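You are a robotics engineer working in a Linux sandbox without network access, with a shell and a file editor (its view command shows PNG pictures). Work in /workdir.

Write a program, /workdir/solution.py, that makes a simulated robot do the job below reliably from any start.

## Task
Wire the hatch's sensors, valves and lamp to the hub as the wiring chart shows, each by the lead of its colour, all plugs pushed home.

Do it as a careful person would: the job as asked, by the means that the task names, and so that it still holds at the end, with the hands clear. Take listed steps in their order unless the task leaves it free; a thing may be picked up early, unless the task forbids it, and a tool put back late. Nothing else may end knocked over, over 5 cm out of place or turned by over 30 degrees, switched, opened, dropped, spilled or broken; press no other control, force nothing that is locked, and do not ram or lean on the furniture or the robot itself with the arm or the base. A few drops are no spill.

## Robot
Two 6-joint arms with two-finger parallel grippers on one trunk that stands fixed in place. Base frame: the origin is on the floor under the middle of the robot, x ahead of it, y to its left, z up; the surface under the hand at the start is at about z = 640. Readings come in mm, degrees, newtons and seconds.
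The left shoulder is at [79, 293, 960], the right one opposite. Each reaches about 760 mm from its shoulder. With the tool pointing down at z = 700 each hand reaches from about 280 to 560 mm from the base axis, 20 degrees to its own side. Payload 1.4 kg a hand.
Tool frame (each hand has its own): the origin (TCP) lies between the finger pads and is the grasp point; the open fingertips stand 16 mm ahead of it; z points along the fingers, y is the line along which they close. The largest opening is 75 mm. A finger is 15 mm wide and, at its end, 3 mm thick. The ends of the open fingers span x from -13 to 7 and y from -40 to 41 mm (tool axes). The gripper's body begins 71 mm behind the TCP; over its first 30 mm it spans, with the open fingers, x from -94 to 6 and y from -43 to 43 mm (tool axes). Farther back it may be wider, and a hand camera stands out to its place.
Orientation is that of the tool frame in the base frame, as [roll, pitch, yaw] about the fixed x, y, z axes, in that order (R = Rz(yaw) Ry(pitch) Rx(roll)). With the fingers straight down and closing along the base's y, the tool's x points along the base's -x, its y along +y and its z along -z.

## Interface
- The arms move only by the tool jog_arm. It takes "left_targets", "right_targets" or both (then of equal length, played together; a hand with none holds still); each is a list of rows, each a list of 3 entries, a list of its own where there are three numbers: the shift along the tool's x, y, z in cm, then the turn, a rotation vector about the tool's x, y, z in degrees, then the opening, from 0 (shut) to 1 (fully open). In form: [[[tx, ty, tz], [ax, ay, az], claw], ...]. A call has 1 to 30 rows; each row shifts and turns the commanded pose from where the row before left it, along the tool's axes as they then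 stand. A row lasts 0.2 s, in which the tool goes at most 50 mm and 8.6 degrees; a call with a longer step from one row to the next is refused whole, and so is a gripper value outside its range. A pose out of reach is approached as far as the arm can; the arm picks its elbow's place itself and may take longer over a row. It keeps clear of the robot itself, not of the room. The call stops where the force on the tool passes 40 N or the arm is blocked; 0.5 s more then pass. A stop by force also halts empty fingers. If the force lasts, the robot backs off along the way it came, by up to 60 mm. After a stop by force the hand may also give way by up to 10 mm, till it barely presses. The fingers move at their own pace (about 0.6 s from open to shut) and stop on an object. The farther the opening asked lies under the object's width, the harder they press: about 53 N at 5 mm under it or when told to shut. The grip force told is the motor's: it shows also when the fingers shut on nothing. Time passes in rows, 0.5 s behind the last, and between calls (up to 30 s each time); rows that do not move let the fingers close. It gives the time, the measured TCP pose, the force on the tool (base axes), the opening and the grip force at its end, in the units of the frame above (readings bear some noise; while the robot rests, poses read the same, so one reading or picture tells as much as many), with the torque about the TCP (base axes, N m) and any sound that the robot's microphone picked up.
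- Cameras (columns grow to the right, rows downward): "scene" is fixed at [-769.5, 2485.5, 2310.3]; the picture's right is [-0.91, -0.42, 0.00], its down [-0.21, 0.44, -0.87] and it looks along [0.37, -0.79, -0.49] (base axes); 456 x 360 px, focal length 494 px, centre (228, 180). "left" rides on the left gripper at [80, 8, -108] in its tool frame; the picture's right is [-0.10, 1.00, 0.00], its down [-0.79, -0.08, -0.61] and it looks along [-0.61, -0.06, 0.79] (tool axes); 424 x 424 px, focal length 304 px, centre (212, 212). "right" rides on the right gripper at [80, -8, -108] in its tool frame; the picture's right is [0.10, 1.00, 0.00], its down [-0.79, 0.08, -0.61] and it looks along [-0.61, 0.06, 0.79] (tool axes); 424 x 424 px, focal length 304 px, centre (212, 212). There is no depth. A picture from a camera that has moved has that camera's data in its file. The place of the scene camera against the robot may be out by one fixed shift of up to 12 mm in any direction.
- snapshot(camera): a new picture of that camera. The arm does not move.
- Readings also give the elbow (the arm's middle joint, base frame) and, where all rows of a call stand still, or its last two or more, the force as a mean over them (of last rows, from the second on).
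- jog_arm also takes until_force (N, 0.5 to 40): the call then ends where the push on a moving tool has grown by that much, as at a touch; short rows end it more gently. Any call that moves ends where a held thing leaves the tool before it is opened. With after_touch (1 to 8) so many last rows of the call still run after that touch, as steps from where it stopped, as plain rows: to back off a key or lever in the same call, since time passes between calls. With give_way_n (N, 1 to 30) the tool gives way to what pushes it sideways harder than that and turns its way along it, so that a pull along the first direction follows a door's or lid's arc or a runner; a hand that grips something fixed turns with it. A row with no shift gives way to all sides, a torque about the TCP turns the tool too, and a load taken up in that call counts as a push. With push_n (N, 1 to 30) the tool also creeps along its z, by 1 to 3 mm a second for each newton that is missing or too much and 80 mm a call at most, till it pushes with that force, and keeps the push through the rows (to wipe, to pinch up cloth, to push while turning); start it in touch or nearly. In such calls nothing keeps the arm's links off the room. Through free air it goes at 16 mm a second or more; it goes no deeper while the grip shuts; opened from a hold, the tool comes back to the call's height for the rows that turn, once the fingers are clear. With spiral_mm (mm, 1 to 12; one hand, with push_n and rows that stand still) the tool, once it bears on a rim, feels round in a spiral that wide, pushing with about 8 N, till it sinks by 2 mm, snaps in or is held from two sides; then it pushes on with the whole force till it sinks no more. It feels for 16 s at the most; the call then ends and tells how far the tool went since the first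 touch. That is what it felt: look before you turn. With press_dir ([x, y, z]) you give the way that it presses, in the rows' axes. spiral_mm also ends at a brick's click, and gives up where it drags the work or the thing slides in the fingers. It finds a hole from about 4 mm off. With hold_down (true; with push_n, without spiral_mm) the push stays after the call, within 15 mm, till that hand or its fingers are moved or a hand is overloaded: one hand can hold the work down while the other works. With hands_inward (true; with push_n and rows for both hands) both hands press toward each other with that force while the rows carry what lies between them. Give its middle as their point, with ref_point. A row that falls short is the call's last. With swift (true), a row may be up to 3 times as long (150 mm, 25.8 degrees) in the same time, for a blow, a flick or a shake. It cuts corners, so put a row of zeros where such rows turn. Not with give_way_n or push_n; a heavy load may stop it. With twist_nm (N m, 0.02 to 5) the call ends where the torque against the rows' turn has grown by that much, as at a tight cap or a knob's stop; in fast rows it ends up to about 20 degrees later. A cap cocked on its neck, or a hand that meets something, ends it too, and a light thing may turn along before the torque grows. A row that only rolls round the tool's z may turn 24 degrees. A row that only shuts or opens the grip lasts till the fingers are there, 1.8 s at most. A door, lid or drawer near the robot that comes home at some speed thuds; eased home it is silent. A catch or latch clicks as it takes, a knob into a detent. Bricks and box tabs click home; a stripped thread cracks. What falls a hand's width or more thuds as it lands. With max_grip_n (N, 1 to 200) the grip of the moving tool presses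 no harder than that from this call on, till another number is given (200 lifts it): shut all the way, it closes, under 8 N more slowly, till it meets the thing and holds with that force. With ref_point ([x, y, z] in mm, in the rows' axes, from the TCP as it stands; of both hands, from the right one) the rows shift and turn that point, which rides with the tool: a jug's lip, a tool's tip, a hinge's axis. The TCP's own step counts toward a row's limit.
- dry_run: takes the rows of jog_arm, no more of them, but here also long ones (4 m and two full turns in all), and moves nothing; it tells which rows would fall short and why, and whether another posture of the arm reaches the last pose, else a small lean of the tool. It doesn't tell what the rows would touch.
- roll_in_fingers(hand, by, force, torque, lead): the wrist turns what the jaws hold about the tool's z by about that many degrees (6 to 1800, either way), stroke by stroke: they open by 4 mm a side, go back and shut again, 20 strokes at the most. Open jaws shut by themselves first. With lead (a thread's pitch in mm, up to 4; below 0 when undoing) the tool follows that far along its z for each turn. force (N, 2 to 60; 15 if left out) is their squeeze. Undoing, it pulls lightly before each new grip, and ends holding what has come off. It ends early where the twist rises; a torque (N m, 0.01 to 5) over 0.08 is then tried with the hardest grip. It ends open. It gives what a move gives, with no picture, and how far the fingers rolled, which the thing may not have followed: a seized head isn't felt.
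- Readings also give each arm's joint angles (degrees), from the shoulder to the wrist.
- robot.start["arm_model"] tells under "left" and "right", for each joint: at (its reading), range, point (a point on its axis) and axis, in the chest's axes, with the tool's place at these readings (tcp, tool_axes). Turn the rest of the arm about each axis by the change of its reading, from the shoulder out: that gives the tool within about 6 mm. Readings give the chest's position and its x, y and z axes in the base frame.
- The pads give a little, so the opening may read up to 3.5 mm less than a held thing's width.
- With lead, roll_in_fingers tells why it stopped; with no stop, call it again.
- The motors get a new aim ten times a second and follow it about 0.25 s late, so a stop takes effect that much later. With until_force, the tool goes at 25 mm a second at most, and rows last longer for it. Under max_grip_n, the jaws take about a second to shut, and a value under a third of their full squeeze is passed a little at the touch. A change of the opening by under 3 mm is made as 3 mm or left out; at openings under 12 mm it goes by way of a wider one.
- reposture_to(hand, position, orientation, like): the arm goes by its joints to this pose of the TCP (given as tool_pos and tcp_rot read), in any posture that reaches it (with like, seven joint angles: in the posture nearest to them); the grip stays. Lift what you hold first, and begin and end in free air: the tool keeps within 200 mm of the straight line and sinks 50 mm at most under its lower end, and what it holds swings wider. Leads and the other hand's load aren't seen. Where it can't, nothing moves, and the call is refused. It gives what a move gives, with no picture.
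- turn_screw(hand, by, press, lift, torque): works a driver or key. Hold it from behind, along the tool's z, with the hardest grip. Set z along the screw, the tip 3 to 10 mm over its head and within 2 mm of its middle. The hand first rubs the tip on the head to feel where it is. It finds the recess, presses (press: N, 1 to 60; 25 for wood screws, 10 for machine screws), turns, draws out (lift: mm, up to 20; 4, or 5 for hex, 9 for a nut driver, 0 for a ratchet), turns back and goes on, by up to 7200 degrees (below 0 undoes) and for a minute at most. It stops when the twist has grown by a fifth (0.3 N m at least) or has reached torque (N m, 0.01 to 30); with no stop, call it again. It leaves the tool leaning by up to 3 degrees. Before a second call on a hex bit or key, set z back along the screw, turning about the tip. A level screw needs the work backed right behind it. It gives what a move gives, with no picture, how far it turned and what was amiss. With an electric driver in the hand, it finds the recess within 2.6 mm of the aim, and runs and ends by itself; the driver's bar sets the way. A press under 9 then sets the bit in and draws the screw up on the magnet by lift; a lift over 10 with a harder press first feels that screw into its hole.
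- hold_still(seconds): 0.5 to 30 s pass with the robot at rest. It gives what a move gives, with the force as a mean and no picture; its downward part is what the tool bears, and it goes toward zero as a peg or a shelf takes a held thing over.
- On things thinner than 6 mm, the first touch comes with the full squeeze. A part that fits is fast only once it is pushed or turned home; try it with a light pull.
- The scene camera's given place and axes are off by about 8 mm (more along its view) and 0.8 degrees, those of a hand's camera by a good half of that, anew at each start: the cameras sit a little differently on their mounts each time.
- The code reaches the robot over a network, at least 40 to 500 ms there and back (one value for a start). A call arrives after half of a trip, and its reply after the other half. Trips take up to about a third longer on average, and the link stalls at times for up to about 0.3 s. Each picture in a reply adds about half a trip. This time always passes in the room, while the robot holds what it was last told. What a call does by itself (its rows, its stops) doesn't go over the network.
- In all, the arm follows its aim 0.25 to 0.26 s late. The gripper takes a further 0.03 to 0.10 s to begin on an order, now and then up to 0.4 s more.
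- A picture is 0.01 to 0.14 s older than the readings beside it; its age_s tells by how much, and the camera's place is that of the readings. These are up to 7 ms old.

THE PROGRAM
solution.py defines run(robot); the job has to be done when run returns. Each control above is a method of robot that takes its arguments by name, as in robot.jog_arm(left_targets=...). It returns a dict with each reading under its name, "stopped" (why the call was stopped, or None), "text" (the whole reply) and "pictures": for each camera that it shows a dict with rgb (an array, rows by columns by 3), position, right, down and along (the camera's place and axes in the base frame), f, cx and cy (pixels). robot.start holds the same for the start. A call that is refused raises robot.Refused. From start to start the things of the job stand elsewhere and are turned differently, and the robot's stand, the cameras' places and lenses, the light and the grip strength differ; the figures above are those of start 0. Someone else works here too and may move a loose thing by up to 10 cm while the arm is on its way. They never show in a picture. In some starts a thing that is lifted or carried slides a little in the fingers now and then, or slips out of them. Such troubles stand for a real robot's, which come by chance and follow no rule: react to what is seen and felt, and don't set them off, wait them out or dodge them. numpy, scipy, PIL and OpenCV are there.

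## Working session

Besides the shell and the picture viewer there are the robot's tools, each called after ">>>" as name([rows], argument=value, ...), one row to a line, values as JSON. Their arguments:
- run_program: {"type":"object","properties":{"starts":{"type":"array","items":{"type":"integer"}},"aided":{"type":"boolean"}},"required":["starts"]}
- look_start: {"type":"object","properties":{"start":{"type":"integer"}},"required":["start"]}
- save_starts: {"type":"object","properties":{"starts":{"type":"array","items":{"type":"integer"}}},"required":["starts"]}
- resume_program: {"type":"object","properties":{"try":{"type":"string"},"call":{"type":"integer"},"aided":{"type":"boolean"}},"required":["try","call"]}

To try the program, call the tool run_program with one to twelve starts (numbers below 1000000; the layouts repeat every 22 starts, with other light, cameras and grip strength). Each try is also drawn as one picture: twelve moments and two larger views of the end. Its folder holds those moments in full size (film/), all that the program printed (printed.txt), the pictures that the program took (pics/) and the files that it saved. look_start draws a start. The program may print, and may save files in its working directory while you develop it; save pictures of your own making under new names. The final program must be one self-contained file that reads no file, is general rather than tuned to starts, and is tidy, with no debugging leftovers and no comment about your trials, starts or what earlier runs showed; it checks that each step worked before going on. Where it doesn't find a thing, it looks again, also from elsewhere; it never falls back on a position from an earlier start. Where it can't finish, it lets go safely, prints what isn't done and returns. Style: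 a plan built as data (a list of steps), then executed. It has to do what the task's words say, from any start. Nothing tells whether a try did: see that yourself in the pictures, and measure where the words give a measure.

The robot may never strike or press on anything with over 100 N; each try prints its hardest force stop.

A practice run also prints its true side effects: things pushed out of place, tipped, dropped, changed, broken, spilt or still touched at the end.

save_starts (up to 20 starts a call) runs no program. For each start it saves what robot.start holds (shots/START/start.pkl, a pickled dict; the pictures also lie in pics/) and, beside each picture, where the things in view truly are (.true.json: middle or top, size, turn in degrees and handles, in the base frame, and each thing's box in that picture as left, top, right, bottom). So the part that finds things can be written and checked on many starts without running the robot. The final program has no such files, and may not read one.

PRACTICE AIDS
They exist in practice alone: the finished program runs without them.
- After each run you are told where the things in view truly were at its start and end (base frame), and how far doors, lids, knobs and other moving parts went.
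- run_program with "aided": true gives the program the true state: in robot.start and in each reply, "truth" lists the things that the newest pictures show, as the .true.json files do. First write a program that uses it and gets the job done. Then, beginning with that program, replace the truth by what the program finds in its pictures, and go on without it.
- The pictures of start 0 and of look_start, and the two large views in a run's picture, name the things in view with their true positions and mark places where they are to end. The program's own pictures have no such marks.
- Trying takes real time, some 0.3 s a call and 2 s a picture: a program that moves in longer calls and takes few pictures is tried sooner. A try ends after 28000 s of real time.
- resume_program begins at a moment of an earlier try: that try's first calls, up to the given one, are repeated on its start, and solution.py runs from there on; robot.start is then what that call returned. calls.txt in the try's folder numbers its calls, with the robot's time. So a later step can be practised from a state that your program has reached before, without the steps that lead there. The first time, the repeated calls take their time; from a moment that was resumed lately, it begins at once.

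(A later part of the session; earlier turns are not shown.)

```bash
cd /workdir && ls && wc -l src/*.py && cat src/a_head.py
```

```text
__pycache__
build.sh
dev
pics
runs
shots
solution.py
src
src_010
src_011
start0
  165 src/a_head.py
  477 src/b_vision.py
  304 src/c_arm.py
  451 src/d_job.py
   43 src/e_run.py
   33 src/x_fric.py
   94 src/x_test1.py
 1567 total
"""Wire the hatch's sensors, valves and lamp to the hub as the wiring chart shows.

All work is done in the plate frame: origin in the middle of the plate's top, x towards the row of
devices, y to the left, z up; millimetres and degrees. The arms' readings are too rough for the job,
so every picture is matched to a model of the plate, which tells where the hand truly is and
calibrates the arm. A plug's frame lies in the tip of its pin, with x pointing the way it goes in.
"""
import copy
import itertools
from collections import namedtuple

import cv2
import numpy as np
from numpy.linalg import inv, norm
from scipy.ndimage import gaussian_filter1d
from scipy.optimize import linear_sum_assignment
from scipy.spatial.transform import Rotation

# ---------------------------------------------------------------- what the parts are like

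PLATE_HALF = np.array([169.8, 335.0])
PLATE_HEIGHT, PLATE_THICKNESS = 648.0, 8.0
PLATE_COLOUR = (186, 167, 123)
RING_X, FACE_X, HOME_X, BACK_X = 105.1, 106.4, 114.0, 158.3
SOCKET_Z, RING_OUTER, RING_INNER = 33.5, 9.7, 4.9
DEVICES = {"door sensor": 285.0, "rack sensor": 220.0, "gate sensor": 155.0,
           "bolt valve": -155.0, "gate valve": -220.0, "signal lamp": -285.0}
PORTS = {f"hub port {n}": 34.0 * (3.5 - n) for n in range(1, 7)}
SOCKETS = {**DEVICES, **PORTS}
DEVICE_HALF, DEVICE_TOP, HUB_HALF, HUB_TOP, LAMP_TOP = 24.4, 56.7, 107.4, 68.7, 86.0

# Lengths along a plug, from the tip of its pin.
PIN_END, COLLAR_END, BODY_END, BOOT_END = 8.0, 17.1, 38.5, 50.0
PLUG_RADIUS, BOOT_RADII = 6.2, (3.6, 2.4)
CABLE_LENGTH, CABLE_RADIUS = 450.0, 2.0

# Colours as multiples of the plate's colour.
COLOURS = {"yellow": (1.22, 1.18, 0.37), "orange": (1.21, 0.70, 0.37), "red": (0.95, 0.33, 0.34),
           "purple": (0.70, 0.46, 1.20), "blue": (0.35, 0.57, 1.26), "green": (0.33, 0.76, 0.53)}
METAL_COLOUR = (0.85, 0.92, 1.12)

# A finger's outline in the tool frame, y counted from its pad: front edge, tip, back edge.
FINGER = np.array([[-46.89, 1.89, -32.94], [-9.11, -0.13, 12.14], [3.38, 0.35, 14.95],
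                   [4.73, 2.67, 14.28], [5.10, 7.42, -13.17], [9.27, 21.60, -57.39]])
FULL_OPENING, PICK_OPENING = 75.0, 26.0
GRIPPED_OPENINGS = (8.5, 13.0)
TRAVEL_Z = 115.0
MOST_ROWS, MOST_ATTEMPTS = 30, 14


import os, time, pickle, traceback  #D
DBG = []  #D
np.set_printoptions(precision=1, suppress=True, linewidth=250, floatmode="fixed")  #D
T0 = time.time()  #D
def note(*a):  #D
    with open("log.txt", "a") as f: print("%4.0f" % (time.time() - T0), *["%.2f" % x if isinstance(x, (float, np.floating)) else "[" + " ".join("%.1f" % v for v in x.ravel()) + "]" if isinstance(x, np.ndarray) else x for x in a], file=f)  #D
def show(picture, *items):  #D
    a = getattr(picture, "canvas", None)  #D
    if a is None: a = picture.canvas = cv2.resize(np.ascontiguousarray((picture.rgb * PLATE_COLOUR).clip(0, 255).astype(np.uint8)[::-1, ::-1, ::-1]), None, fx=2, fy=2, interpolation=cv2.INTER_CUBIC)  #D
    for uv, col in items:  #D
        for u in uv:  #D
            if np.all(np.abs(u) < 2000): cv2.circle(a, tuple(int(x) for x in np.round(((424 - u) * 2 - 0.5) * 16)), 12, col, -1, cv2.LINE_AA, 4)  #D
    os.makedirs("ov", exist_ok=True); cv2.imwrite("ov/%03d.jpg" % picture.number, a, [1, 92])  #D
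def show_plug(picture, colour, pose):  #D
    v = picture.view @ pose; show(picture, (picture.project(v, plug_outline(inv(v)[:3, 3], colour).points), (255, 255, 0)))  #D
def eul(T): return np.r_[T[:3, 3], Rotation.from_matrix(T[:3, :3]).as_euler("xyz", degrees=True)]  #D
COUNT = [0, 0]  #D
class Trouble(Exception):
    """A step did not work out."""


# ---------------------------------------------------------------- geometry

def unit(v):
    return v / np.maximum(norm(v, axis=-1, keepdims=True), 1e-9)


def twist(d):
    """The pose(s) for shift and rotation vector d = (x, y, z, rx, ry, rz)."""
    d = np.asarray(d, float)
    pose = np.zeros(d.shape[:-1] + (4, 4))
    turn = Rotation.from_rotvec(d[..., 3:].reshape(-1, 3), degrees=True).as_matrix()
    pose[..., :3, :3] = turn.reshape(d.shape[:-1] + (3, 3))
    pose[..., :3, 3] = d[..., :3]
    pose[..., 3, 3] = 1
    return pose


def untwist(pose):
    turn = Rotation.from_matrix(pose[..., :3, :3].reshape(-1, 3, 3)).as_rotvec(degrees=True)
    return np.concatenate([pose[..., :3, 3], turn.reshape(pose.shape[:-2] + (3,))], axis=-1)


def frame(x=0.0, y=0.0, z=0.0, roll=0.0, pitch=0.0, yaw=0.0):
    pose = np.eye(4)
    pose[:3, :3] = Rotation.from_euler("xyz", [roll, pitch, yaw], degrees=True).as_matrix()
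    pose[:3, 3] = x, y, z
    return pose


def frame_of_axes(position, axes):
    pose = frame(*position)
    pose[:3, :3] = Rotation.from_matrix(np.transpose(axes)).as_matrix()
    return pose


def hand_at(x, y, z, yaw=0.0, tilt=0.0):
    """A tool pose whose fingers point down, then are swung forward by tilt and round by yaw."""
    return frame(x, y, z, pitch=180 - tilt, yaw=yaw)


def carry(pose, points):
    """Points (n, 3) taken through one pose or a stack of poses."""
    return np.asarray(points) @ np.swapaxes(pose[..., :3, :3], -1, -2) + pose[..., None, :3, 3]


def heading(plug):
    return np.degrees(np.arctan2(plug[1, 0], plug[0, 0]))


def spread(*sigmas):
    return np.diag(np.square(sigmas).astype(float))


def ground(points):
    """The height of the plate, or of the bench round it, under these points."""
    return -PLATE_THICKNESS * np.any(np.abs(points[..., :2]) > PLATE_HALF, axis=-1)


def socket_pose(name):
    """The pose of a plug that is home in this socket."""
    return frame(HOME_X, SOCKETS[name], SOCKET_Z)


def middle(plug):
    """The middle of a plug's body."""
    return plug[:3, 3] - plug[:3, 0] * (COLLAR_END + BODY_END) / 2


def plug_doubt(*sigmas):
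    """The covariance of a plug's pose, from the spread of the middle of its body."""
    lever = np.eye(6)
    lever[1, 5], lever[2, 4] = np.radians([1, -1]) * (COLLAR_END + BODY_END) / 2
    return lever @ spread(*sigmas) @ lever.T


def lying_doubt(shift, turn):
    return plug_doubt(shift, shift, 0.05, 0.01, 0.1, turn)


def raised(pose, height):
    return frame(z=height) @ pose


def aloft(hand):
    return raised(hand, max(TRAVEL_Z - hand[2, 3], 0))


GRIP_SPOT = frame(x=-30)
# The tool's pose against the grip spot: leaning back for plugging in, upright for only shifting a plug.
LEANING, UPRIGHT = hand_at(-5, 0, 9.7, tilt=30), hand_at(-3.3, 0, 9.5)


def hand_for(plug, hold=LEANING, turn=0):
    return plug @ GRIP_SPOT @ frame(yaw=turn) @ hold
```

```bash
cd /workdir && cat src/c_arm.py
```

```text
# ---------------------------------------------------------------- the arms

class Arm:
    """One arm: its kinematics, their calibration against the plate, its camera and its moves."""

    # How far off the model may be: six joint offsets, the sag of four joints, the plate's pose, the tool's seat.
    FIX_SPREAD = np.array([1, 1, 1, 6, 2, 3, 2, 2, 3, 3, 150, 150, 15, 0.3, 0.3, 10, 2, 2, 2, 0.6, 0.6, 0.6])
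    PLATE_PLACE = [10, 11, 15]
    WORKPLACE = frame(400, 0, PLATE_HEIGHT)
    PLAY = spread(0.8, 0.9, 0.8, 0.2, 0.2, 0.2)
    STRAIN = spread(4, 2, 4, 0.5, 0.8, 0.5)
    EASY_POSTURE = np.array([20.0, 40, 110, 0, 90, 0])
    # Degrees by which each joint gives under one newton metre.
    SOFTNESS = np.array([0.2, 0.2, 0.18, 5.0, 5.0, 5.0])

    def __init__(self, robot, side, arms, filled):
        self.robot, self.side, self.arms, self.filled = robot, side, arms, filled
        self.sign = 1 if side == "left" else -1
        model = robot.start["arm_model"][side]
        moving = np.any(model["axis"], axis=1)
        chest = frame_of_axes(robot.start["chest position"], robot.start["chest axes"])
        self.zero, self.limits = np.array(model["at"])[moving], np.array(model["range"])[moving]
        self.pivots = carry(chest, model["point"])[moving]
        self.axes = unit(np.array(model["axis"])[moving]) @ chest[:3, :3].T
        self.tool_at_zero = chest @ frame_of_axes(model["tcp"], model["tool_axes"])
        self.joints, self.heard_snap = self.zero, False
        self.read(robot.start)
        self.aim, self.claw = self.joints, FULL_OPENING
        self.plate_colour = np.array(PLATE_COLOUR, float)
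        self.forget_calibration()
        self.mount = self.told_mount = inv(self.told_pose) @ camera_pose(robot.start["pictures"][side])
        self.mount_doubt = spread(2.5, 2.5, 7, 0.5, 0.5, 0.5)
        self.mount_readings = []
        # A gripped plug's pose in the tool frame: as planned, as found when it was gripped, and as last seen.
        self.planned = self.gripped = self.held = None

    def forget_calibration(self):
        self.lost, self.calibrated = True, False
        self.prior = self.fix, self.fix_doubt = np.zeros(len(self.FIX_SPREAD)), np.eye(len(self.FIX_SPREAD))
        self.sightings, self.misfit = [], np.eye(4)

    # kinematics

    def chain(self, joints):
        """Tool poses in the base frame for joint angles (..., 6), and their Jacobians."""
        turns = twist(np.concatenate([np.zeros(joints.shape + (3,)), (joints - self.zero)[..., None] * self.axes], -1))
        turns[..., :3, 3] = self.pivots - np.einsum("...ij,...j->...i", turns[..., :3, :3], self.pivots)
        pose, pivots, axes = np.eye(4), [], []
        for n in range(6):
            pose = pose @ turns[..., n, :, :]
            pivots.append(pose[..., :3, :3] @ self.pivots[n] + pose[..., :3, 3])
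            axes.append(pose[..., :3, :3] @ self.axes[n])
        pose = pose @ self.tool_at_zero
        columns = [np.concatenate([np.radians(np.cross(axis, pose[..., :3, 3] - pivot)), axis], -1)
                   for pivot, axis in zip(pivots, axes)]
        return pose, np.stack(columns, -1)

    def model(self, joints, fix):
        """Where the tool truly is in the plate frame, by a calibration."""
        offsets, sag, plate, seat = np.split(fix * self.FIX_SPREAD, [6, 10, 16], axis=-1)
        bent = joints + offsets
        bent[..., 1:5] += sag * np.degrees(self.chain(joints)[1][..., 2, 1:5]) / 1000
        return twist(plate) @ inv(self.WORKPLACE) @ self.chain(bent)[0] @ twist(seat)

    def tool_at(self, joints):
        return self.model(joints, self.fix) @ self.misfit

    @property
    def pose(self):
        return self.tool_at(self.joints)

    def solve(self, targets, joints, pose_at):
        """Joint angles that bring pose_at to the targets; NaN where there are none."""
        joints = np.broadcast_to(joints, targets.shape[:-2] + (6,))
        for _ in range(25):
            pose, jacobian = self.chain(joints)
            miss = untwist(inv(pose_at(joints)) @ targets)
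            if np.abs(miss).max() < 0.005:
                break
            miss = (miss.reshape(miss.shape[:-1] + (2, 3)) @ np.swapaxes(pose[..., :3, :3], -1, -2)).reshape(miss.shape)
            change = np.linalg.solve(jacobian + 1e-6 * np.eye(6), miss[..., None])[..., 0]
            joints = joints + change / np.maximum(1, np.abs(change).max(-1, keepdims=True) / 25)
        return np.where(np.abs(miss).max(-1, keepdims=True) < 0.1, (joints + 180) % 360 - 180, np.nan)

    def joints_for(self, poses):
        return self.solve(poses, self.EASY_POSTURE, self.tool_at)

    def joints_for_told(self, pose, near):
        joints = self.solve(pose, near, lambda joints: self.chain(joints)[0])
        return near if np.isnan(joints).any() else joints

    def leeway(self, joints):
        """Degrees to the nearest joint limit, or to an elbow too straight to steer with."""
        room = np.minimum(joints - self.limits[:, 0] - [0, 0, 25, 0, 15, 0], self.limits[:, 1] - joints - [0, 0, 0, 0, 15, 0])
        return np.nan_to_num(room.min(-1), nan=-90)

    def room_at(self, poses):
        return self.leeway(self.joints_for(poses))

    # readings and moves

    def call(self, control, **arguments):
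        COUNT[1] += 1  #D
        try:
            return getattr(self.robot, control)(**arguments)
        except self.robot.Refused as refusal:
            raise Trouble(f"{control} was refused: {refusal}") from refusal

    def read(self, reply):
        self.told_pose = frame(*reply[f"{self.side}_tool_pos"], *reply[f"{self.side}_tcp_rot"])
        self.joints = self.joints_for_told(self.told_pose, np.delete(reply[f"{self.side}_joint angles"], 2))
        self.opening = reply[f"{self.side}_gripper_width"]
        self.force = np.array(reply.get(f"{self.side}_mean force", reply[f"{self.side}_ft_force"]))
        self.heard_snap |= "snap" in str(reply.get("heard"))
        if reply["stopped"]:
            self.aim = self.joints

    def route(self, goals, pace, turn_pace=8):
        """Aims, row by row: the tool runs straight from goal to goal and turns as the joints would turn it."""
        aims = [self.chain(self.aim)[0]]
        for start, goal in zip([self.aim, *goals], goals):
            trace = self.chain(np.linspace(start, goal, 11))[0]
            turn = 10 * norm(untwist(inv(trace[:-1]) @ trace[1:])[:, 3:], axis=1).max()
            count = int(max(norm(trace[-1, :3, 3] - trace[0, :3, 3]) / pace, turn / turn_pace)) + 1
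            leg = self.chain(np.linspace(start, goal, count + 1))[0]
            leg[:, :3, 3] = np.linspace(leg[0, :3, 3], leg[-1, :3, 3], count + 1)
            aims += list(leg[1:])
        return np.array(aims)

    def rows(self, aims):
        return [[list(step[:3] / 10), list(step[3:]), self.claw / FULL_OPENING]
                for step in untwist(inv(aims[:-1]) @ aims[1:])]

    def drive(self, goals, pace=40, rest=2):
        """Go through these joint angles. Gives the reason if the move ends early."""
        aims = self.route(goals, pace)
        rows = self.rows(np.concatenate([aims] + [aims[-1:]] * rest))
        for first in range(0, len(rows), MOST_ROWS):
            reply = self.call("jog_arm", **{f"{self.side}_targets": rows[first:first + MOST_ROWS]})
            for arm in self.arms:
                arm.read(reply)
            note("   jog", COUNT[1], self.side, len(rows), "t", reply["time_s"], "at", eul(self.pose @ frame(pitch=180)), "q", self.joints, "lag", 10 * (goals[-1] - self.joints), "F", self.force, "w", self.opening, reply[self.side + "_grasp_force"], reply["stopped"] or "", {k: v for k, v in reply.items() if not k.startswith(("left_", "right_", "chest", "head", "left joints", "right joints", "stops so")) and k not in ("stopped", "text", "time_s", "pictures", "truth", "arm_model")} or "")  #D
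            if reply["stopped"] or "out of reach" in reply["text"]:
                self.aim = self.joints
                return reply["stopped"] or "out of reach"
        self.aim = goals[-1]
        return None

    def go(self, *goals, **options):
        reason = self.drive(goals, **options)
        if reason:
            raise Trouble(f"the {self.side} arm stopped: {reason}")

    def goals_for(self, *poses):
        goals = self.joints_for(np.array(poses))
        if self.leeway(goals).min() < -8:
            raise Trouble(f"the {self.side} arm cannot reach that far")
        return goals

    def move(self, *poses, fine=False, **options):
        """Take the tool through these poses. A fine move allows for the way that the joints trail their aim."""
        self.go(*self.goals_for(*poses) + fine * (self.aim - self.joints), **options)

    def can_follow(self, *poses):
        """Whether the tool can go through these poses without the robot being in its own way."""
        goals = self.joints_for(np.array(poses))
        if self.leeway(goals).min() < -8:
            return False
        rows = self.rows(self.route(goals, 150, 30))[:MOST_ROWS]
        text = self.call("dry_run", **{f"{self.side}_targets": rows})["text"]
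        if "short" in text: note("dry", self.side, text[:200])  #D
        return "short" not in text

    def steered(self, joints, pose):
        """These joint angles, changed in shoulder and elbow alone, so that the held plug's tip gets to a pose's place.

        The wrist sticks too much for small corrections.
        """
        for _ in range(3):
            tips = (self.tool_at(joints + 0.01 * np.eye(4, 6, -1)) @ self.held)[:, :3, 3]
            joints = joints + np.r_[np.linalg.solve((tips[1:] - tips[0]).T / 0.01, pose[:3, 3] - tips[0]), 0, 0, 0]
        return joints

    def lead_for(self, joints, force):
        """How far the aim has to lie beyond these joint angles for the held plug to press along x with this force."""
        pose, jacobian = self.chain(joints)
        push = force * (pose @ inv(self.tool_at(joints)))[:3, 0]
        lever = pose[:3, :3] @ self.held[:3, 3]
        return self.SOFTNESS * (jacobian.T @ np.r_[np.degrees(push), np.cross(lever, push)]) / 1000

    def grip(self, opening):
        self.claw = opening
        self.drive([self.aim], rest=1)

    # pictures

    def snap(self, at_fingers=False):
        """A new picture, and the same without the gripper and what it holds."""
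        reply = self.call("snapshot", camera=self.side)
        shot = reply["pictures"][self.side]
        self.truth = reply.get("truth")  #D
        self.mount_readings.append(untwist(inv(self.told_pose @ self.told_mount) @ camera_pose(shot)))
        mount = self.told_mount @ twist(np.median(self.mount_readings, axis=0))
        self.joints = self.joints_for_told(camera_pose(shot) @ inv(mount), self.joints)
        picture = Picture(shot, self.plate_colour)
        COUNT[0] += 1; picture.number = COUNT[0]  #D
        if "snap" in str(reply.get("heard")): note("NOTE snap heard in a picture")  #D
        if at_fingers:
            self.check_mount(picture)
        in_hand = [] if self.held is None else [plug_hull(self.held)]
        return picture, picture.without(inv(self.mount), gripper_hulls(self.opening) + in_hand)

    def check_mount(self, picture):
        """Refine where the camera sits, from the fingers' outline."""
        found = match(picture, lambda eye: fingers_outline(eye, self.opening),
                      lambda step: inv(self.mount @ twist(step)), self.mount_doubt)
        if found.share > 0.5:
            self.mount = self.mount @ twist(found.step)
            self.mount_doubt = inv(inv(self.mount_doubt) + found.information / 4)
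        note("mount", self.side, found.step, found.share, untwist(inv(self.told_mount) @ self.mount))  #D

    def look(self, at_fingers=False, strained=False):
        """Take a picture and learn from it where the hand is. A strained arm is bent and unfit to be calibrated."""
        picture, clear = self.snap(at_fingers)
        pose, found = self.match_plate(clear, self.model(self.joints, self.fix), self.STRAIN if strained else self.doubt())
        if strained:
            self.misfit = twist(found.step) if found.share > 0.55 else self.misfit
        elif found.share > 0.55:
            if found.count > 60 and norm(found.step[:3]) > 3.5 and self.calibrated:
                note("NOTE shift", found.step)  #D
                self.allow_shift(6, 1.2)
                for arm in self.arms:
                    arm.lost = arm is not self
            self.learn(pose, found)
        elif found.count > 50:
            for arm in self.arms:
                arm.lost = True
            raise Trouble("the plate is not where it was")
        picture.view = inv(self.pose @ self.mount)
        pixels = clear.project(picture.view, [[x, y, 0] for x in range(-160, 90, 10) for y in range(-320, 321, 10)])
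        if clear.shows(pixels).sum() > 150:
            white = np.median(sample(picture.rgb, pixels[None, clear.shows(pixels)])[0], axis=0)
            picture.rgb, self.plate_colour = picture.rgb / white, self.plate_colour * white
        uv = picture.project(picture.view, plate_outline(inv(picture.view)[:3, 3]).points); show(picture, (uv[clear.shows(uv)], (0, 0, 255)), (picture.project(inv(self.mount), fingers_outline(self.mount[:3, 3], self.opening).points), (0, 255, 0)))  #D
        pickle.dump(dict(side=self.side, view=picture.view, mount=self.mount, joints=self.joints, aim=self.aim, opening=self.opening, held=self.held, colour=self.plate_colour, filled=dict(self.filled), force=self.force, truth=self.truth, f=picture.focal), open("ov/%03d.pkl" % picture.number, "wb"))  #D
        return picture

    def fix_slopes(self, joints):
        """The model's poses, and how they change (in the tool frame) with each number of the calibration."""
        fixes = self.fix + 1e-3 * np.r_[np.zeros((1, len(self.fix))), np.eye(len(self.fix))]
        poses = self.model(joints[..., None, :], fixes)
        return poses[..., 0, :, :], np.swapaxes(untwist(inv(poses[..., :1, :, :]) @ poses[..., 1:, :, :]), -1, -2) / 1e-3

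    def doubt(self):
        slopes = self.fix_slopes(self.joints)[1]
        return 1.5 * slopes @ self.fix_doubt @ slopes.T + self.PLAY

    def match_plate(self, picture, guess, doubt):
        """The tool's pose, by the plate's outline near a guess, and how well that matched."""
        picture = picture.without(inv(guess @ self.mount), [plug_hull(socket_pose(name)) for name in self.filled])
        found = match(picture, plate_outline, lambda step: inv(guess @ twist(step) @ self.mount), doubt)
        note("  pic", picture.number, self.side, "step", found.step, "share", found.share, "n", found.count)  #D
        return guess @ twist(found.step), found

    def seek_plate(self):
        """Take a picture and look for the plate anywhere in it. False if it is not there."""
        _, clear = self.snap(at_fingers=not self.calibrated)
        if self.calibrated:
            view = find_shifted_plate(clear, inv(self.pose @ self.mount))
        else:
            view = find_plate(clear, self.told_pose @ self.mount)
        if view is not None:
            pose, found = self.match_plate(clear, inv(self.mount @ view), spread(3, 3, 3, 0.5, 0.5, 0.8))
            if self.calibrated: note("NOTE plate moved", eul(self.pose @ inv(pose))[[0, 1, 5]])  #D
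            if found.share > 0.65 and found.count > 60:
                self.allow_shift(100, 10)
                self.learn(pose, found)
                self.lost = False
        note("seek plate", not self.lost)  #D
        return not self.lost

    def allow_shift(self, shift, turn):
        """Keep what was learnt of the arm, but allow for the plate having slid."""
        slack = np.zeros(len(self.fix))
        slack[self.PLATE_PLACE] = shift, shift, turn
        self.prior, self.sightings = (self.fix, self.fix_doubt + spread(*slack / self.FIX_SPREAD)), []

    def learn(self, pose, found):
        """Fit the calibration anew, with one more sighting of the plate."""
        weight = found.information @ inv(np.eye(6) + self.PLAY @ found.information)
        self.sightings.append((self.joints, pose @ self.mount, weight))
        joints, cameras, weights = map(np.array, zip(*self.sightings))
        before, firmness = self.prior[0], inv(self.prior[1])
        for _ in range(3):
            poses, slopes = self.fix_slopes(joints)
            misses = untwist(inv(poses) @ cameras @ inv(self.mount))
            trust = 1 / (1 + np.einsum("ni,nij,nj->n", misses, weights, misses) / 30)
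            trust[-1] = 1
            pull = np.einsum("n,nia,nij->naj", trust, slopes, weights)
            self.fix_doubt = inv(firmness + np.einsum("naj,njb->ab", pull, slopes))
            self.fix = self.fix + self.fix_doubt @ (np.einsum("naj,nj->a", pull, misses) + firmness @ (before - self.fix))
        self.misfit = inv(self.model(self.joints, self.fix)) @ pose
```

```bash
cd /workdir && head -c 29000 src/d_job.py
```

```text
# ---------------------------------------------------------------- the job

Grasp = namedtuple("Grasp", "cost arm plug hold turn")

# A plug's tip against its home: bearing on the socket's ring, entered, seated, and shoving the plate along.
ON_RING, ENTERED, SEATED, SHOVING = -9.3, -8.3, -2.5, 6.5
# The stages of a push: where the tip is aimed, against its home, and the force (N) that the wrist is wound up for.
PUSHES = (-5, 11), (-3.5, 14), (-2, 16), (-1, 18), (0, 20)
# Square millimetres of another lead between the fingers that would get caught.
CROWDED = 10


def hand_points():
    """Points all over the fingers, the gripper's body and the camera, in the tool frame."""
    fingers = [np.linspace(start, end, 8) for corners in finger_corners(FINGER, PICK_OPENING)
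               for start, end in zip(corners, corners[1:])]
    body = itertools.product(np.linspace(-94, 9, 6), np.linspace(-50, 50, 6), (-66, -100))
    camera = itertools.product((62, 87, 112), (-32, 0, 32), (-92, -135))
    return np.concatenate([*fingers, list(body), list(camera)])


class Job:
    """What is known of the leads and sockets, and the steps that work on them."""

    HAND_POINTS = hand_points()
    PLACES = np.array([frame(x, y, PLUG_RADIUS, yaw=yaw) @ inv(GRIP_SPOT) for x in range(-126, 20, 18)
                       for y in range(-280, 281, 20) for yaw in (-75, -50, -25, 0, 25, 50, 75)])

    def __init__(self, robot):
        self.loose = {colour: [] for colour in COLOURS}
        self.chart, self.filled, self.seated = [], {}, set()
        self.attempt, self.in_work = 0, None
        self.dice = np.random.default_rng(0)
        self.cables = CableMap()
        self.arms = []
        self.arms += [Arm(robot, side, self.arms, self.filled) for side in ("left", "right")]

    # getting about

    def park(self, arm):
        place = hand_at(300, arm.sign * 420, 900)
        if norm((arm.told_pose - place)[:3, 3]) > 40:
            arm.go(*arm.goals_for(aloft(arm.pose)), arm.joints_for_told(place, arm.EASY_POSTURE), rest=0)

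    def get_ready(self, arm):
        """Take the other arm out of the way, and see to it that this one knows where the plate is."""
        for other in self.arms:
            if other is not arm:
                self.park(other)
        if arm.lost:
            self.find_bearings(arm)

    def find_bearings(self, arm):
        """Look for the plate from one place after another."""
        if arm.held is None:
            arm.claw = FULL_OPENING
        near = np.clip(arm.pose[1, 3], -120, 120)
        for (z, tilt), y in itertools.product(((190, 10), (260, 0)), near + np.array([0, 120, -120, 240, -240]) * arm.sign):
            view = hand_at(-50, y, z, 0, tilt)
            if (arm.held is None or z < 200 and abs(y - near) < 200) and arm.can_follow(aloft(arm.pose), view):
                arm.move(aloft(arm.pose), view)
                if arm.seek_plate():
                    return
        raise Trouble("the plate is not in sight")

    def is_clear(self, hand):
        """Whether a hand in this pose, and on its way down to it, keeps off the devices and their plugs."""
        x, y, z = carry(hand, self.HAND_POINTS).T
        top = np.select([np.abs(y) < HUB_HALF + 5, y > 0, x < FACE_X + 12], [HUB_TOP, DEVICE_TOP, DEVICE_TOP], LAMP_TOP)
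        touching = (x > BACK_X + 15) | (x > FACE_X - 3) & (np.abs(y) < 315) & (z < top + 4)
        for name in self.filled:
            touching |= (x > HOME_X - BOOT_END - 3) & (np.abs(y - SOCKETS[name]) < 8) & (z < SOCKET_Z + 9)
        return not touching.any()

    def visit(self, hand):
        """Take whichever arm gets there best to this pose. Gives that arm, or None."""
        for arm in self.arms:
            if np.abs(untwist(inv(hand) @ arm.pose)).max() < 7 and not arm.lost:
                return arm
        for arm in sorted(self.arms, key=lambda arm: -np.nan_to_num(arm.joints_for(hand)[2])):
            if arm.room_at(hand) > -8:
                self.get_ready(arm)
                if arm.can_follow(aloft(arm.pose), aloft(hand), hand):
                    arm.move(aloft(arm.pose), aloft(hand), hand)
                    return arm
        return None

    # looking about

    def look(self, arm, **options):
        """Take a picture, and bring the map of cables and the list of loose plugs up to date."""
        picture = arm.look(**options)
        self.cables.update(picture.without(inv(arm.mount), gripper_hulls(arm.opening)), self.filled.values())
        for colour, known in self.loose.items():
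            taken = [plug_hull(socket_pose(name)) for name in self.sockets_with(colour)]
            seen = find_plugs(picture.without(picture.view, taken), colour) if len(taken) < 2 else []
            for plug in seen: show_plug(picture, colour, plug)  #D
            unseen = [plug for plug in known if all(norm(middle(plug) - middle(other)) > 160 for other in seen)]
            self.loose[colour] = (seen + unseen)[:2 - len(taken)]
        return picture

    def sockets_with(self, colour):
        return [name for name in self.filled if self.filled[name] == colour]

    def forget(self, colour, plug):
        self.loose[colour] = [other for other in self.loose[colour] if other is not plug]

    def survey(self, arm):
        """Calibrate an arm from a few views of the plate."""
        arm.forget_calibration()
        if not arm.seek_plate():
            self.get_ready(arm)
        self.look(arm)
        y = np.clip(carry(arm.pose @ inv(arm.told_pose), [[400, arm.sign * 230, 800]])[0, 1], -280, 280)
        for view, claw in ((hand_at(-70, y, 200, 0, -15), FULL_OPENING),
                           (hand_at(-80, y, 130, 0, -15), 40),
                           (hand_at(0, y, 100, -25 * np.sign(y), 30), PICK_OPENING),
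                           (hand_at(0, y, 80, 25 * np.sign(y), 20), PICK_OPENING)):
            if arm.can_follow(view):
                arm.claw = claw
                arm.move(view)
                self.look(arm, at_fingers=claw > PICK_OPENING)
        note("fix", arm.fix * arm.FIX_SPREAD)  #D
        arm.calibrated = True
        self.park(arm)

    def read_chart(self):
        """Look at the wall from one place after another till each lead's device and port have been read."""
        tables = np.zeros((2, len(COLOURS), len(DEVICES)))
        views = [hand_at(-70, y, 400, yaw, tilt) for tilt in (47, 40, 52) for y, yaw in ((0, 0), (60, -10), (-60, 0), (90, 0))]
        for view in views:
            for arm in self.arms:
                arm.claw = FULL_OPENING
            arm = self.visit(view)
            if arm:
                rows = read_rows(arm.look().without(inv(arm.mount), gripper_hulls(arm.opening)))
                note("CHART", COUNT[0], "".join(str(n + 1) if ok else "-" for n, ok in zip(rows.argmax(2).ravel(), rows.max(2).ravel() > 0.65)))  #D
                clearer = rows.max(2) > np.maximum(tables.max(2), 0.65)
                tables[clearer] = rows[clearer]
            if tables.any(2).all() and all(len(set(table.argmax(1))) == len(table) for table in tables):
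                break
        if tables.any(2).sum(1).min() < len(COLOURS) - 1:
            raise Trouble("the wiring chart cannot be read")
        devices, ports = (linear_sum_assignment(table, maximize=True)[1] for table in tables)
        self.chart = [(list(DEVICES)[device], colour, list(PORTS)[port]) for device, colour, port in zip(devices, COLOURS, ports)]

    def search(self, colour, near):
        """Look over the plate, beginning near this y, till the loose plugs of this colour have shown."""
        views = [hand_at(-50, y, 200, 0, -10) for y in sorted((-200, 0, 200), key=lambda y: abs(y - near))]
        views += [hand_at(x, y, 130, yaw, tilt) for x, yaw, tilt in ((40, 20, 0), (-70, -20, -20))
                  for y in sorted(range(-300, 301, 120), key=lambda y: abs(y - near))]
        for view in views:
            if len(self.loose[colour] + self.sockets_with(colour)) == 2:
                break
            arm = self.visit(view)
            if arm:
                self.look(arm)
        if not self.loose[colour]:
            raise Trouble(f"no loose {colour} plug is to be seen")

    def inspect(self):
        """Look along the row of sockets. Only the plugs that are seen to be home go on counting as seated."""
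        for y in (220, 50, -50, -220):
            sockets = [name for name in self.seated if abs(SOCKETS[name] - y) < 66]
            arm = sockets and self.visit(hand_at(30, y, 140, 0, 15))
            picture = arm and arm.look()
            for socket in sockets:
                plug = picture and find_in_socket(picture, self.filled[socket], socket)
                if plug is None or plug[0, 3] < HOME_X + SEATED:
                    self.seated.remove(socket)

    # choosing

    def whims(self, count):
        """Random costs that grow as a step drags on, so that the same mishap is not repeated."""
        return self.dice.uniform(0, 3 * max(self.attempt - 3, 0), count)

    def grasps(self, arm, plug, hold):
        """The ways in which this arm can take a plug, the best first. The fingers turn one that lies askew."""
        turns = range(-30, 31, 5)
        hands = np.array([hand_for(plug, hold, turn) for turn in turns])
        rooms = arm.room_at(np.array([hands, raised(hands, 100)])).min(0)
        costs = np.square(turns) / 30 + np.maximum(10 - rooms, 0) + self.whims(len(turns))
        grasps = [Grasp(cost, arm, plug, hold, turn)
                  for cost, turn, hand, room in zip(costs, turns, hands, rooms) if room > 2 and self.is_clear(hand)]
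        return sorted(grasps, key=lambda grasp: grasp.cost)

    def can_do(self, grasp, place):
        """Whether the arm can take the plug like this and bring it to that place."""
        hand, end = hand_for(grasp.plug, grasp.hold, grasp.turn), hand_for(place, grasp.hold)
        self.get_ready(grasp.arm)
        return grasp.arm.can_follow(aloft(grasp.arm.pose), aloft(hand), hand, aloft(hand), aloft(end), end)

    def choose_direct(self, plug, socket):
        """The best grasp by which a plug gets straight to its socket, or None."""
        options = []
        for arm in self.arms:
            room = arm.room_at(hand_for(socket_pose(socket)))
            if room > 5:
                options += [(grasp.cost + max(20 - room, 0), grasp) for grasp in self.grasps(arm, plug, LEANING)]
        options.sort(key=lambda option: option[0])
        return next((grasp for _, grasp in options if self.can_do(grasp, socket_pose(socket))), None)

    def rank_places(self, colour, plug, socket):
        """Places to lay a plug down, with their costs: near, free, within the lead's reach and handy for the socket."""
        way = untwist(inv(plug) @ self.PLACES)
        costs = norm(way[:, :2], axis=1) / 10 + np.abs(way[:, 5]) / 10 + self.cables.clutter(colour, self.PLACES) / 2
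        costs += self.cables.clutter(colour, self.PLACES, margin=14) / 20
        for name in self.sockets_with(colour):
            span = carry(self.PLACES, [[-BOOT_END, 0, 0]])[:, 0] - carry(socket_pose(name), [[-BOOT_END, 0, 0]])
            costs += 3 * np.maximum(norm(span, axis=1) - 0.85 * CABLE_LENGTH, 0)
        best = np.argsort(costs)[:500]
        takers = [arm for arm in self.arms if arm.room_at(hand_for(socket_pose(socket))) > 5]
        if not takers:
            raise Trouble(f"no hand reaches {socket}")
        rooms = np.max([arm.room_at(hand_for(self.PLACES[best])) for arm in takers], axis=0)
        costs = costs[best] + 3 * np.maximum(25 - rooms, 0)
        return self.PLACES[best[np.argsort(costs)[:100]]], np.sort(costs)[:100]

    def choose_relay(self, colour, plug, socket):
        """A grasp for a plug, and a place from where an arm can then take it to its socket."""
        places, costs = self.rank_places(colour, plug, socket)
        options = []
        for arm, hold in itertools.product(self.arms, (LEANING, UPRIGHT, frame(yaw=180) @ UPRIGHT)):
            for grasp in self.grasps(arm, plug, hold)[:5:2]:
                reached = np.flatnonzero(arm.room_at(hand_for(places, hold)) > 3)[:5]
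                options += [(grasp.cost + costs[n], grasp, places[n]) for n in reached
                            if self.is_clear(hand_for(places[n], hold)) and self.is_clear(hand_for(places[n]))]
        for _, grasp, place in sorted(options, key=lambda option: option[0]):
            if self.can_do(grasp, place):
                return grasp, place
        self.forget(colour, plug)
        raise Trouble(f"no hand can get at the {colour} plug")

    # handling a plug

    def approach(self, colour, grasp):
        """Go over a plug and look again. Gives the grasp as it is now, or None if the plug has moved."""
        arm, hand = grasp.arm, hand_for(grasp.plug, grasp.hold, grasp.turn)
        arm.claw = PICK_OPENING
        arm.move(aloft(arm.pose), aloft(hand), raised(hand, 50))
        self.forget(colour, grasp.plug)
        self.look(arm)
        there = [plug for plug in self.loose[colour] if np.abs(untwist(inv(grasp.plug) @ plug)).max() < 8]
        return grasp._replace(plug=there[0]) if there else None

    def take(self, colour, grasp):
        """Lower the fingers round a plug, steering by the camera, and grip it."""
        arm, plug = grasp.arm, grasp.plug
        self.forget(colour, plug)
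        for height, pace in ((14, 20), (0, 8), (0, 3)):
            shift = np.clip(((plug - grasp.plug) @ GRIP_SPOT)[:3, 3], [-9, -9, -1], [9, 9, 1])
            arm.move(frame(*shift) @ raised(hand_for(grasp.plug, grasp.hold, grasp.turn), height), fine=True, pace=pace)
            picture = arm.look()
            plug, share = match_plug(picture, colour, plug, plug_doubt(0.8, 1.2, 0.8, 0.01, 0.3, 2))
            show_plug(picture, colour, plug); note("plug", eul(plug), share, "hand", eul(inv(plug @ GRIP_SPOT) @ arm.pose @ inv(grasp.hold)))  #D
            if share < 0.45:
                raise Trouble(f"the {colour} plug is not between the fingers")
            spot = grasp.hold @ inv(arm.pose) @ plug @ GRIP_SPOT
            if np.all(np.abs(spot[:3, 3]) < [3, 4, 2]):
                break
        arm.grip(0)
        if not GRIPPED_OPENINGS[0] < arm.opening < GRIPPED_OPENINGS[1]:
            raise Trouble(f"the fingers did not close on the {colour} plug alone")
        arm.planned = inv(GRIP_SPOT @ grasp.hold)
        arm.gripped = arm.held = arm.planned @ frame(spot[0, 3], 0, spot[2, 3])

    def let_go(self, arm):
        arm.grip(PICK_OPENING)
        arm.planned = arm.gripped = arm.held = None
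        arm.move(raised(arm.pose, 55), pace=15)

    def put_down(self, arm, place):
        hand = place @ inv(arm.planned)
        arm.move(aloft(arm.pose), aloft(hand), raised(hand, 15), pace=30)
        arm.move(raised(hand, 2), fine=True, pace=8)
        self.let_go(arm)
        self.look(arm)

    def draw_aside(self, colour, grasp):
        """Take a plug with the fingertips alone, above the cables next to it, and move it away from them."""
        shifts = np.array([[x, y, 0, 0, 0, 0] for x in (-15, 0, 18) for y in (-32, -22, -14, 0, 14, 22, 32) if x or y])
        places = grasp.plug @ GRIP_SPOT @ frame(yaw=grasp.turn) @ inv(GRIP_SPOT) @ twist(shifts)
        costs = sum(self.cables.clutter(colour, places, margin) for margin in (0, 6)) + norm(shifts, axis=1) / 2
        costs += np.maximum(places[:, 0, 3], 0) + 15 * (shifts[:, 0] > 0) + 10 * self.whims(len(places))
        costs += [500 * (not self.is_clear(hand_for(place, grasp.hold)) or ground(middle(place)) < 0) for place in places]
        note("NOTE aside", shifts[costs.argmin(), :2], costs.min())  #D
        arm, hold = grasp.arm, raised(grasp.hold, 1.6 * CABLE_RADIUS)
        self.take(colour, grasp._replace(hold=hold))
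        end = hand_for(places[costs.argmin()], hold)
        arm.move(raised(arm.pose, 6), raised(end, 6), raised(end, 1), fine=True, pace=8)
        self.let_go(arm)
        self.look(arm)

    def check_held(self, arm, colour, strained=False):
        """Look how the plug sits in the fingers. Gives its pose."""
        picture = arm.look(strained=strained)
        if arm.opening < GRIPPED_OPENINGS[0]:
            raise Trouble(f"the {colour} plug slipped out of the fingers")
        plug, share = match_plug(picture, colour, arm.pose @ arm.gripped, plug_doubt(0.7, 0.5, 0.5, 0.01, 0.6, 0.6))
        slid, slid_share = match_plug(picture, colour, arm.pose @ arm.gripped, plug_doubt(2.5, 0.4, 2.5, 0.01, 6, 1))
        note("held", eul(GRIP_SPOT @ LEANING @ inv(arm.pose) @ plug), share, "wide", eul(inv(plug) @ slid), slid_share)  #D
        if slid_share > share + 0.15:
            plug, share, arm.gripped = slid, slid_share, inv(arm.pose) @ slid
            note("SLID", untwist(inv(arm.planned @ GRIP_SPOT) @ arm.gripped @ GRIP_SPOT)[[0, 2, 4]])  #D
        show_plug(picture, colour, plug)  #D
        arm.held = inv(arm.pose) @ plug
        shift = np.abs(untwist(inv(arm.planned @ GRIP_SPOT) @ arm.held @ GRIP_SPOT))
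        if not strained and (share < 0.4 or np.any(shift > [7, 2, 4, 5, 8, 5])):
            raise Trouble(f"the {colour} plug has shifted in the fingers")
        return plug

    def line_up(self, arm, colour, home):
        """Bring the held plug's tip to the socket's mouth. Gives how far the joints trail their aim there."""
        def trail_now():
            return (arm.aim - arm.joints) * [1, 1, 1, 0, 0, 0]

        for _ in range(4):
            final = arm.goals_for(home @ frame(x=-6) @ inv(arm.held))[0]
            far = norm((arm.pose @ arm.held - home)[1:3, 3]) > 15
            way = arm.goals_for(aloft(arm.pose), aloft(home @ frame(x=-60) @ inv(arm.held))) if far else []
            arm.go(*way, arm.steered(final, home @ frame(x=-40)), pace=30, rest=0)
            arm.go(arm.steered(final, home @ frame(x=-29)), pace=4)
            trail = trail_now()
            for gap in (20, 13, None):
                miss = untwist(inv(home) @ self.check_held(arm, colour))
                note("miss", miss)  #D
                trail = 0.35 * trail + 0.65 * trail_now()
                entering = arm.tool_at(arm.steered(arm.joints, home @ frame(x=-6))) @ arm.held
                if norm(untwist(inv(home) @ entering)[4:]) > 3:
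                    break
                if gap:
                    arm.go(arm.steered(arm.joints, home @ frame(x=-gap)) + trail, pace=3)
                elif norm(miss[1:3]) < 3:
                    return trail
        raise Trouble(f"the {colour} plug does not line up with its socket")

    def push_in(self, arm, colour, home, weight):
        """Enter the held plug gently, then push it harder and harder till it snaps. False if it does not go in.

        The plug bears down on its socket with this weight (N) all the while: a push that lifts makes the plate slide.
        """
        self.get_ready(arm)
        trail, start, idle = self.line_up(arm, colour, home), arm.joints, arm.force[2]
        arm.heard_snap, drop = False, 0.0

        def pressing(depth, force):
            joints = arm.steered(start, home @ frame(depth, 0, -drop)) + trail
            return joints + arm.lead_for(joints, force)

        arm.go(pressing(-6, 0), pace=3, rest=0)
        arm.go(pressing(-6, 7.5), pace=10)
        depth = self.check_held(arm, colour, strained=True)[0, 3] - HOME_X
        note("ENTRY", untwist(inv(home) @ arm.pose @ arm.held))  #D
        if depth > ENTERED:
            for aim, force in PUSHES:
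                drop += np.clip((weight + idle - arm.force[2]) / 3.5, -1.5, 2)
                stopped = arm.drive([pressing(aim, force)], pace=12, rest=3)
                note("PUSH", "snap" * arm.heard_snap, arm.force, np.array([drop, (arm.pose @ arm.held)[0, 3] - HOME_X]))  #D
                if (arm.pose @ arm.held)[0, 3] > HOME_X + SHOVING:
                    note("NOTE sliding")  #D
                    for each in self.arms:
                        each.lost = True
                if stopped or arm.heard_snap or arm.lost:
                    break
            arm.go(arm.joints, pace=25)
            if arm.heard_snap:
                return True
        drop = 0.0
        arm.go(pressing(-6, 0), pace=25, rest=0)
        arm.go(pressing(-18, 0), pace=5, rest=0)
        if depth <= ENTERED:
            # The camera judges the plug's distance poorly; where it met the ring tells that better.
            sight = (inv(arm.held) @ arm.mount)[:3, 3]
            arm.gripped = arm.held = arm.held @ frame(*sight / sight[0] * np.clip(ON_RING - depth, -2.5, 4))
        return False

    def insert(self, arm, colour, socket):
        if not any(self.push_in(arm, colour, socket_pose(socket), weight) for weight in (3.5, 4.5, 3, 6)):
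            raise Trouble(f"the {colour} plug does not go into {socket}")
        self.filled[socket] = colour
        self.let_go(arm)

    def check_seat(self, colour, socket):
        """Look closely at a plug in its socket. One that is not home is drawn out and pushed in anew."""
        above = raised(hand_for(socket_pose(socket)), 55)
        for view in (above, hand_at(30, SOCKETS[socket], 140, 0, 15), frame(y=8) @ above):
            arm = self.visit(view)
            plug = arm and find_in_socket(self.look(arm), colour, socket)
            if plug is not None and plug[0, 3] > HOME_X + SEATED:
                self.seated.add(socket)
                return
        if plug is not None:
            note("NOTE reseat")  #D
            arm.claw = PICK_OPENING
            self.take(colour, Grasp(0, arm, plug, LEANING, 0))
        del self.filled[socket]
        if plug is not None:
            arm.move(frame(x=-12) @ arm.pose, fine=True, pace=4)
            self.insert(arm, colour, socket)

    def lay_down(self, arm, colour, socket):
        """Lay the held plug on a free place near by."""
        if (arm.pose @ arm.held)[0, 3] > FACE_X - 15:
            arm.move(frame(x=-25) @ arm.pose, pace=10)
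        self.get_ready(arm)
        for place in self.rank_places(colour, arm.pose @ arm.held, socket)[0]:
            hand = place @ inv(arm.planned)
            if self.is_clear(hand) and arm.can_follow(aloft(arm.pose), aloft(hand), hand):
                self.put_down(arm, place)
                return

    def recover(self):
        """Get the hands empty and up, if something has gone wrong."""
        for arm in self.arms:
            if arm.held is not None and arm.opening > GRIPPED_OPENINGS[0] and self.attempt < MOST_ATTEMPTS - 1:
                self.lay_down(arm, *self.in_work)
            if arm.claw == 0:
                self.let_go(arm)

    def fetch(self, colour, socket, side):
        """Bring the lead's end on this side (1 for left, -1 for right) one move nearer to being plugged in."""
        self.search(colour, 200 * side)
        plug = max(self.loose[colour], key=lambda plug: side * plug[1, 3])
        grasp, place = self.choose_direct(plug, socket), None
        if grasp is None:
            grasp, place = self.choose_relay(colour, plug, socket)
        note("CHOSE" if place is None else "RELAY", colour, socket, grasp.arm.side, eul(plug), "turn", grasp.turn, *([] if place is None else [grasp.hold is LEANING, eul(place)]))  #D
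        grasp = self.approach(colour, grasp)
        if grasp is None:
            return
        if self.cables.clutter(colour, grasp.plug[None])[0] > 0.5: note("NOTE clutter", self.cables.clutter(colour, grasp.plug[None]))  #D
        if self.attempt % 5 < 4 and self.cables.clutter(colour, grasp.plug[None])[0] > CROWDED:
            self.draw_aside(colour, grasp)
            return
        self.take(colour, grasp)
        if place is None:
            self.insert(grasp.arm, colour, socket)
        else:
            self.put_down(grasp.arm, place)

    def plug_in(self, colour, socket, side):
        self.in_work = colour, socket
        if socket not in self.filled:
            self.fetch(colour, socket, side)
        if socket in self.filled and socket not in self.seated:
            self.check_seat(colour, socket)
        if socket not in self.seated:
            raise Trouble(f"the {colour} plug has not got to {socket}")
```

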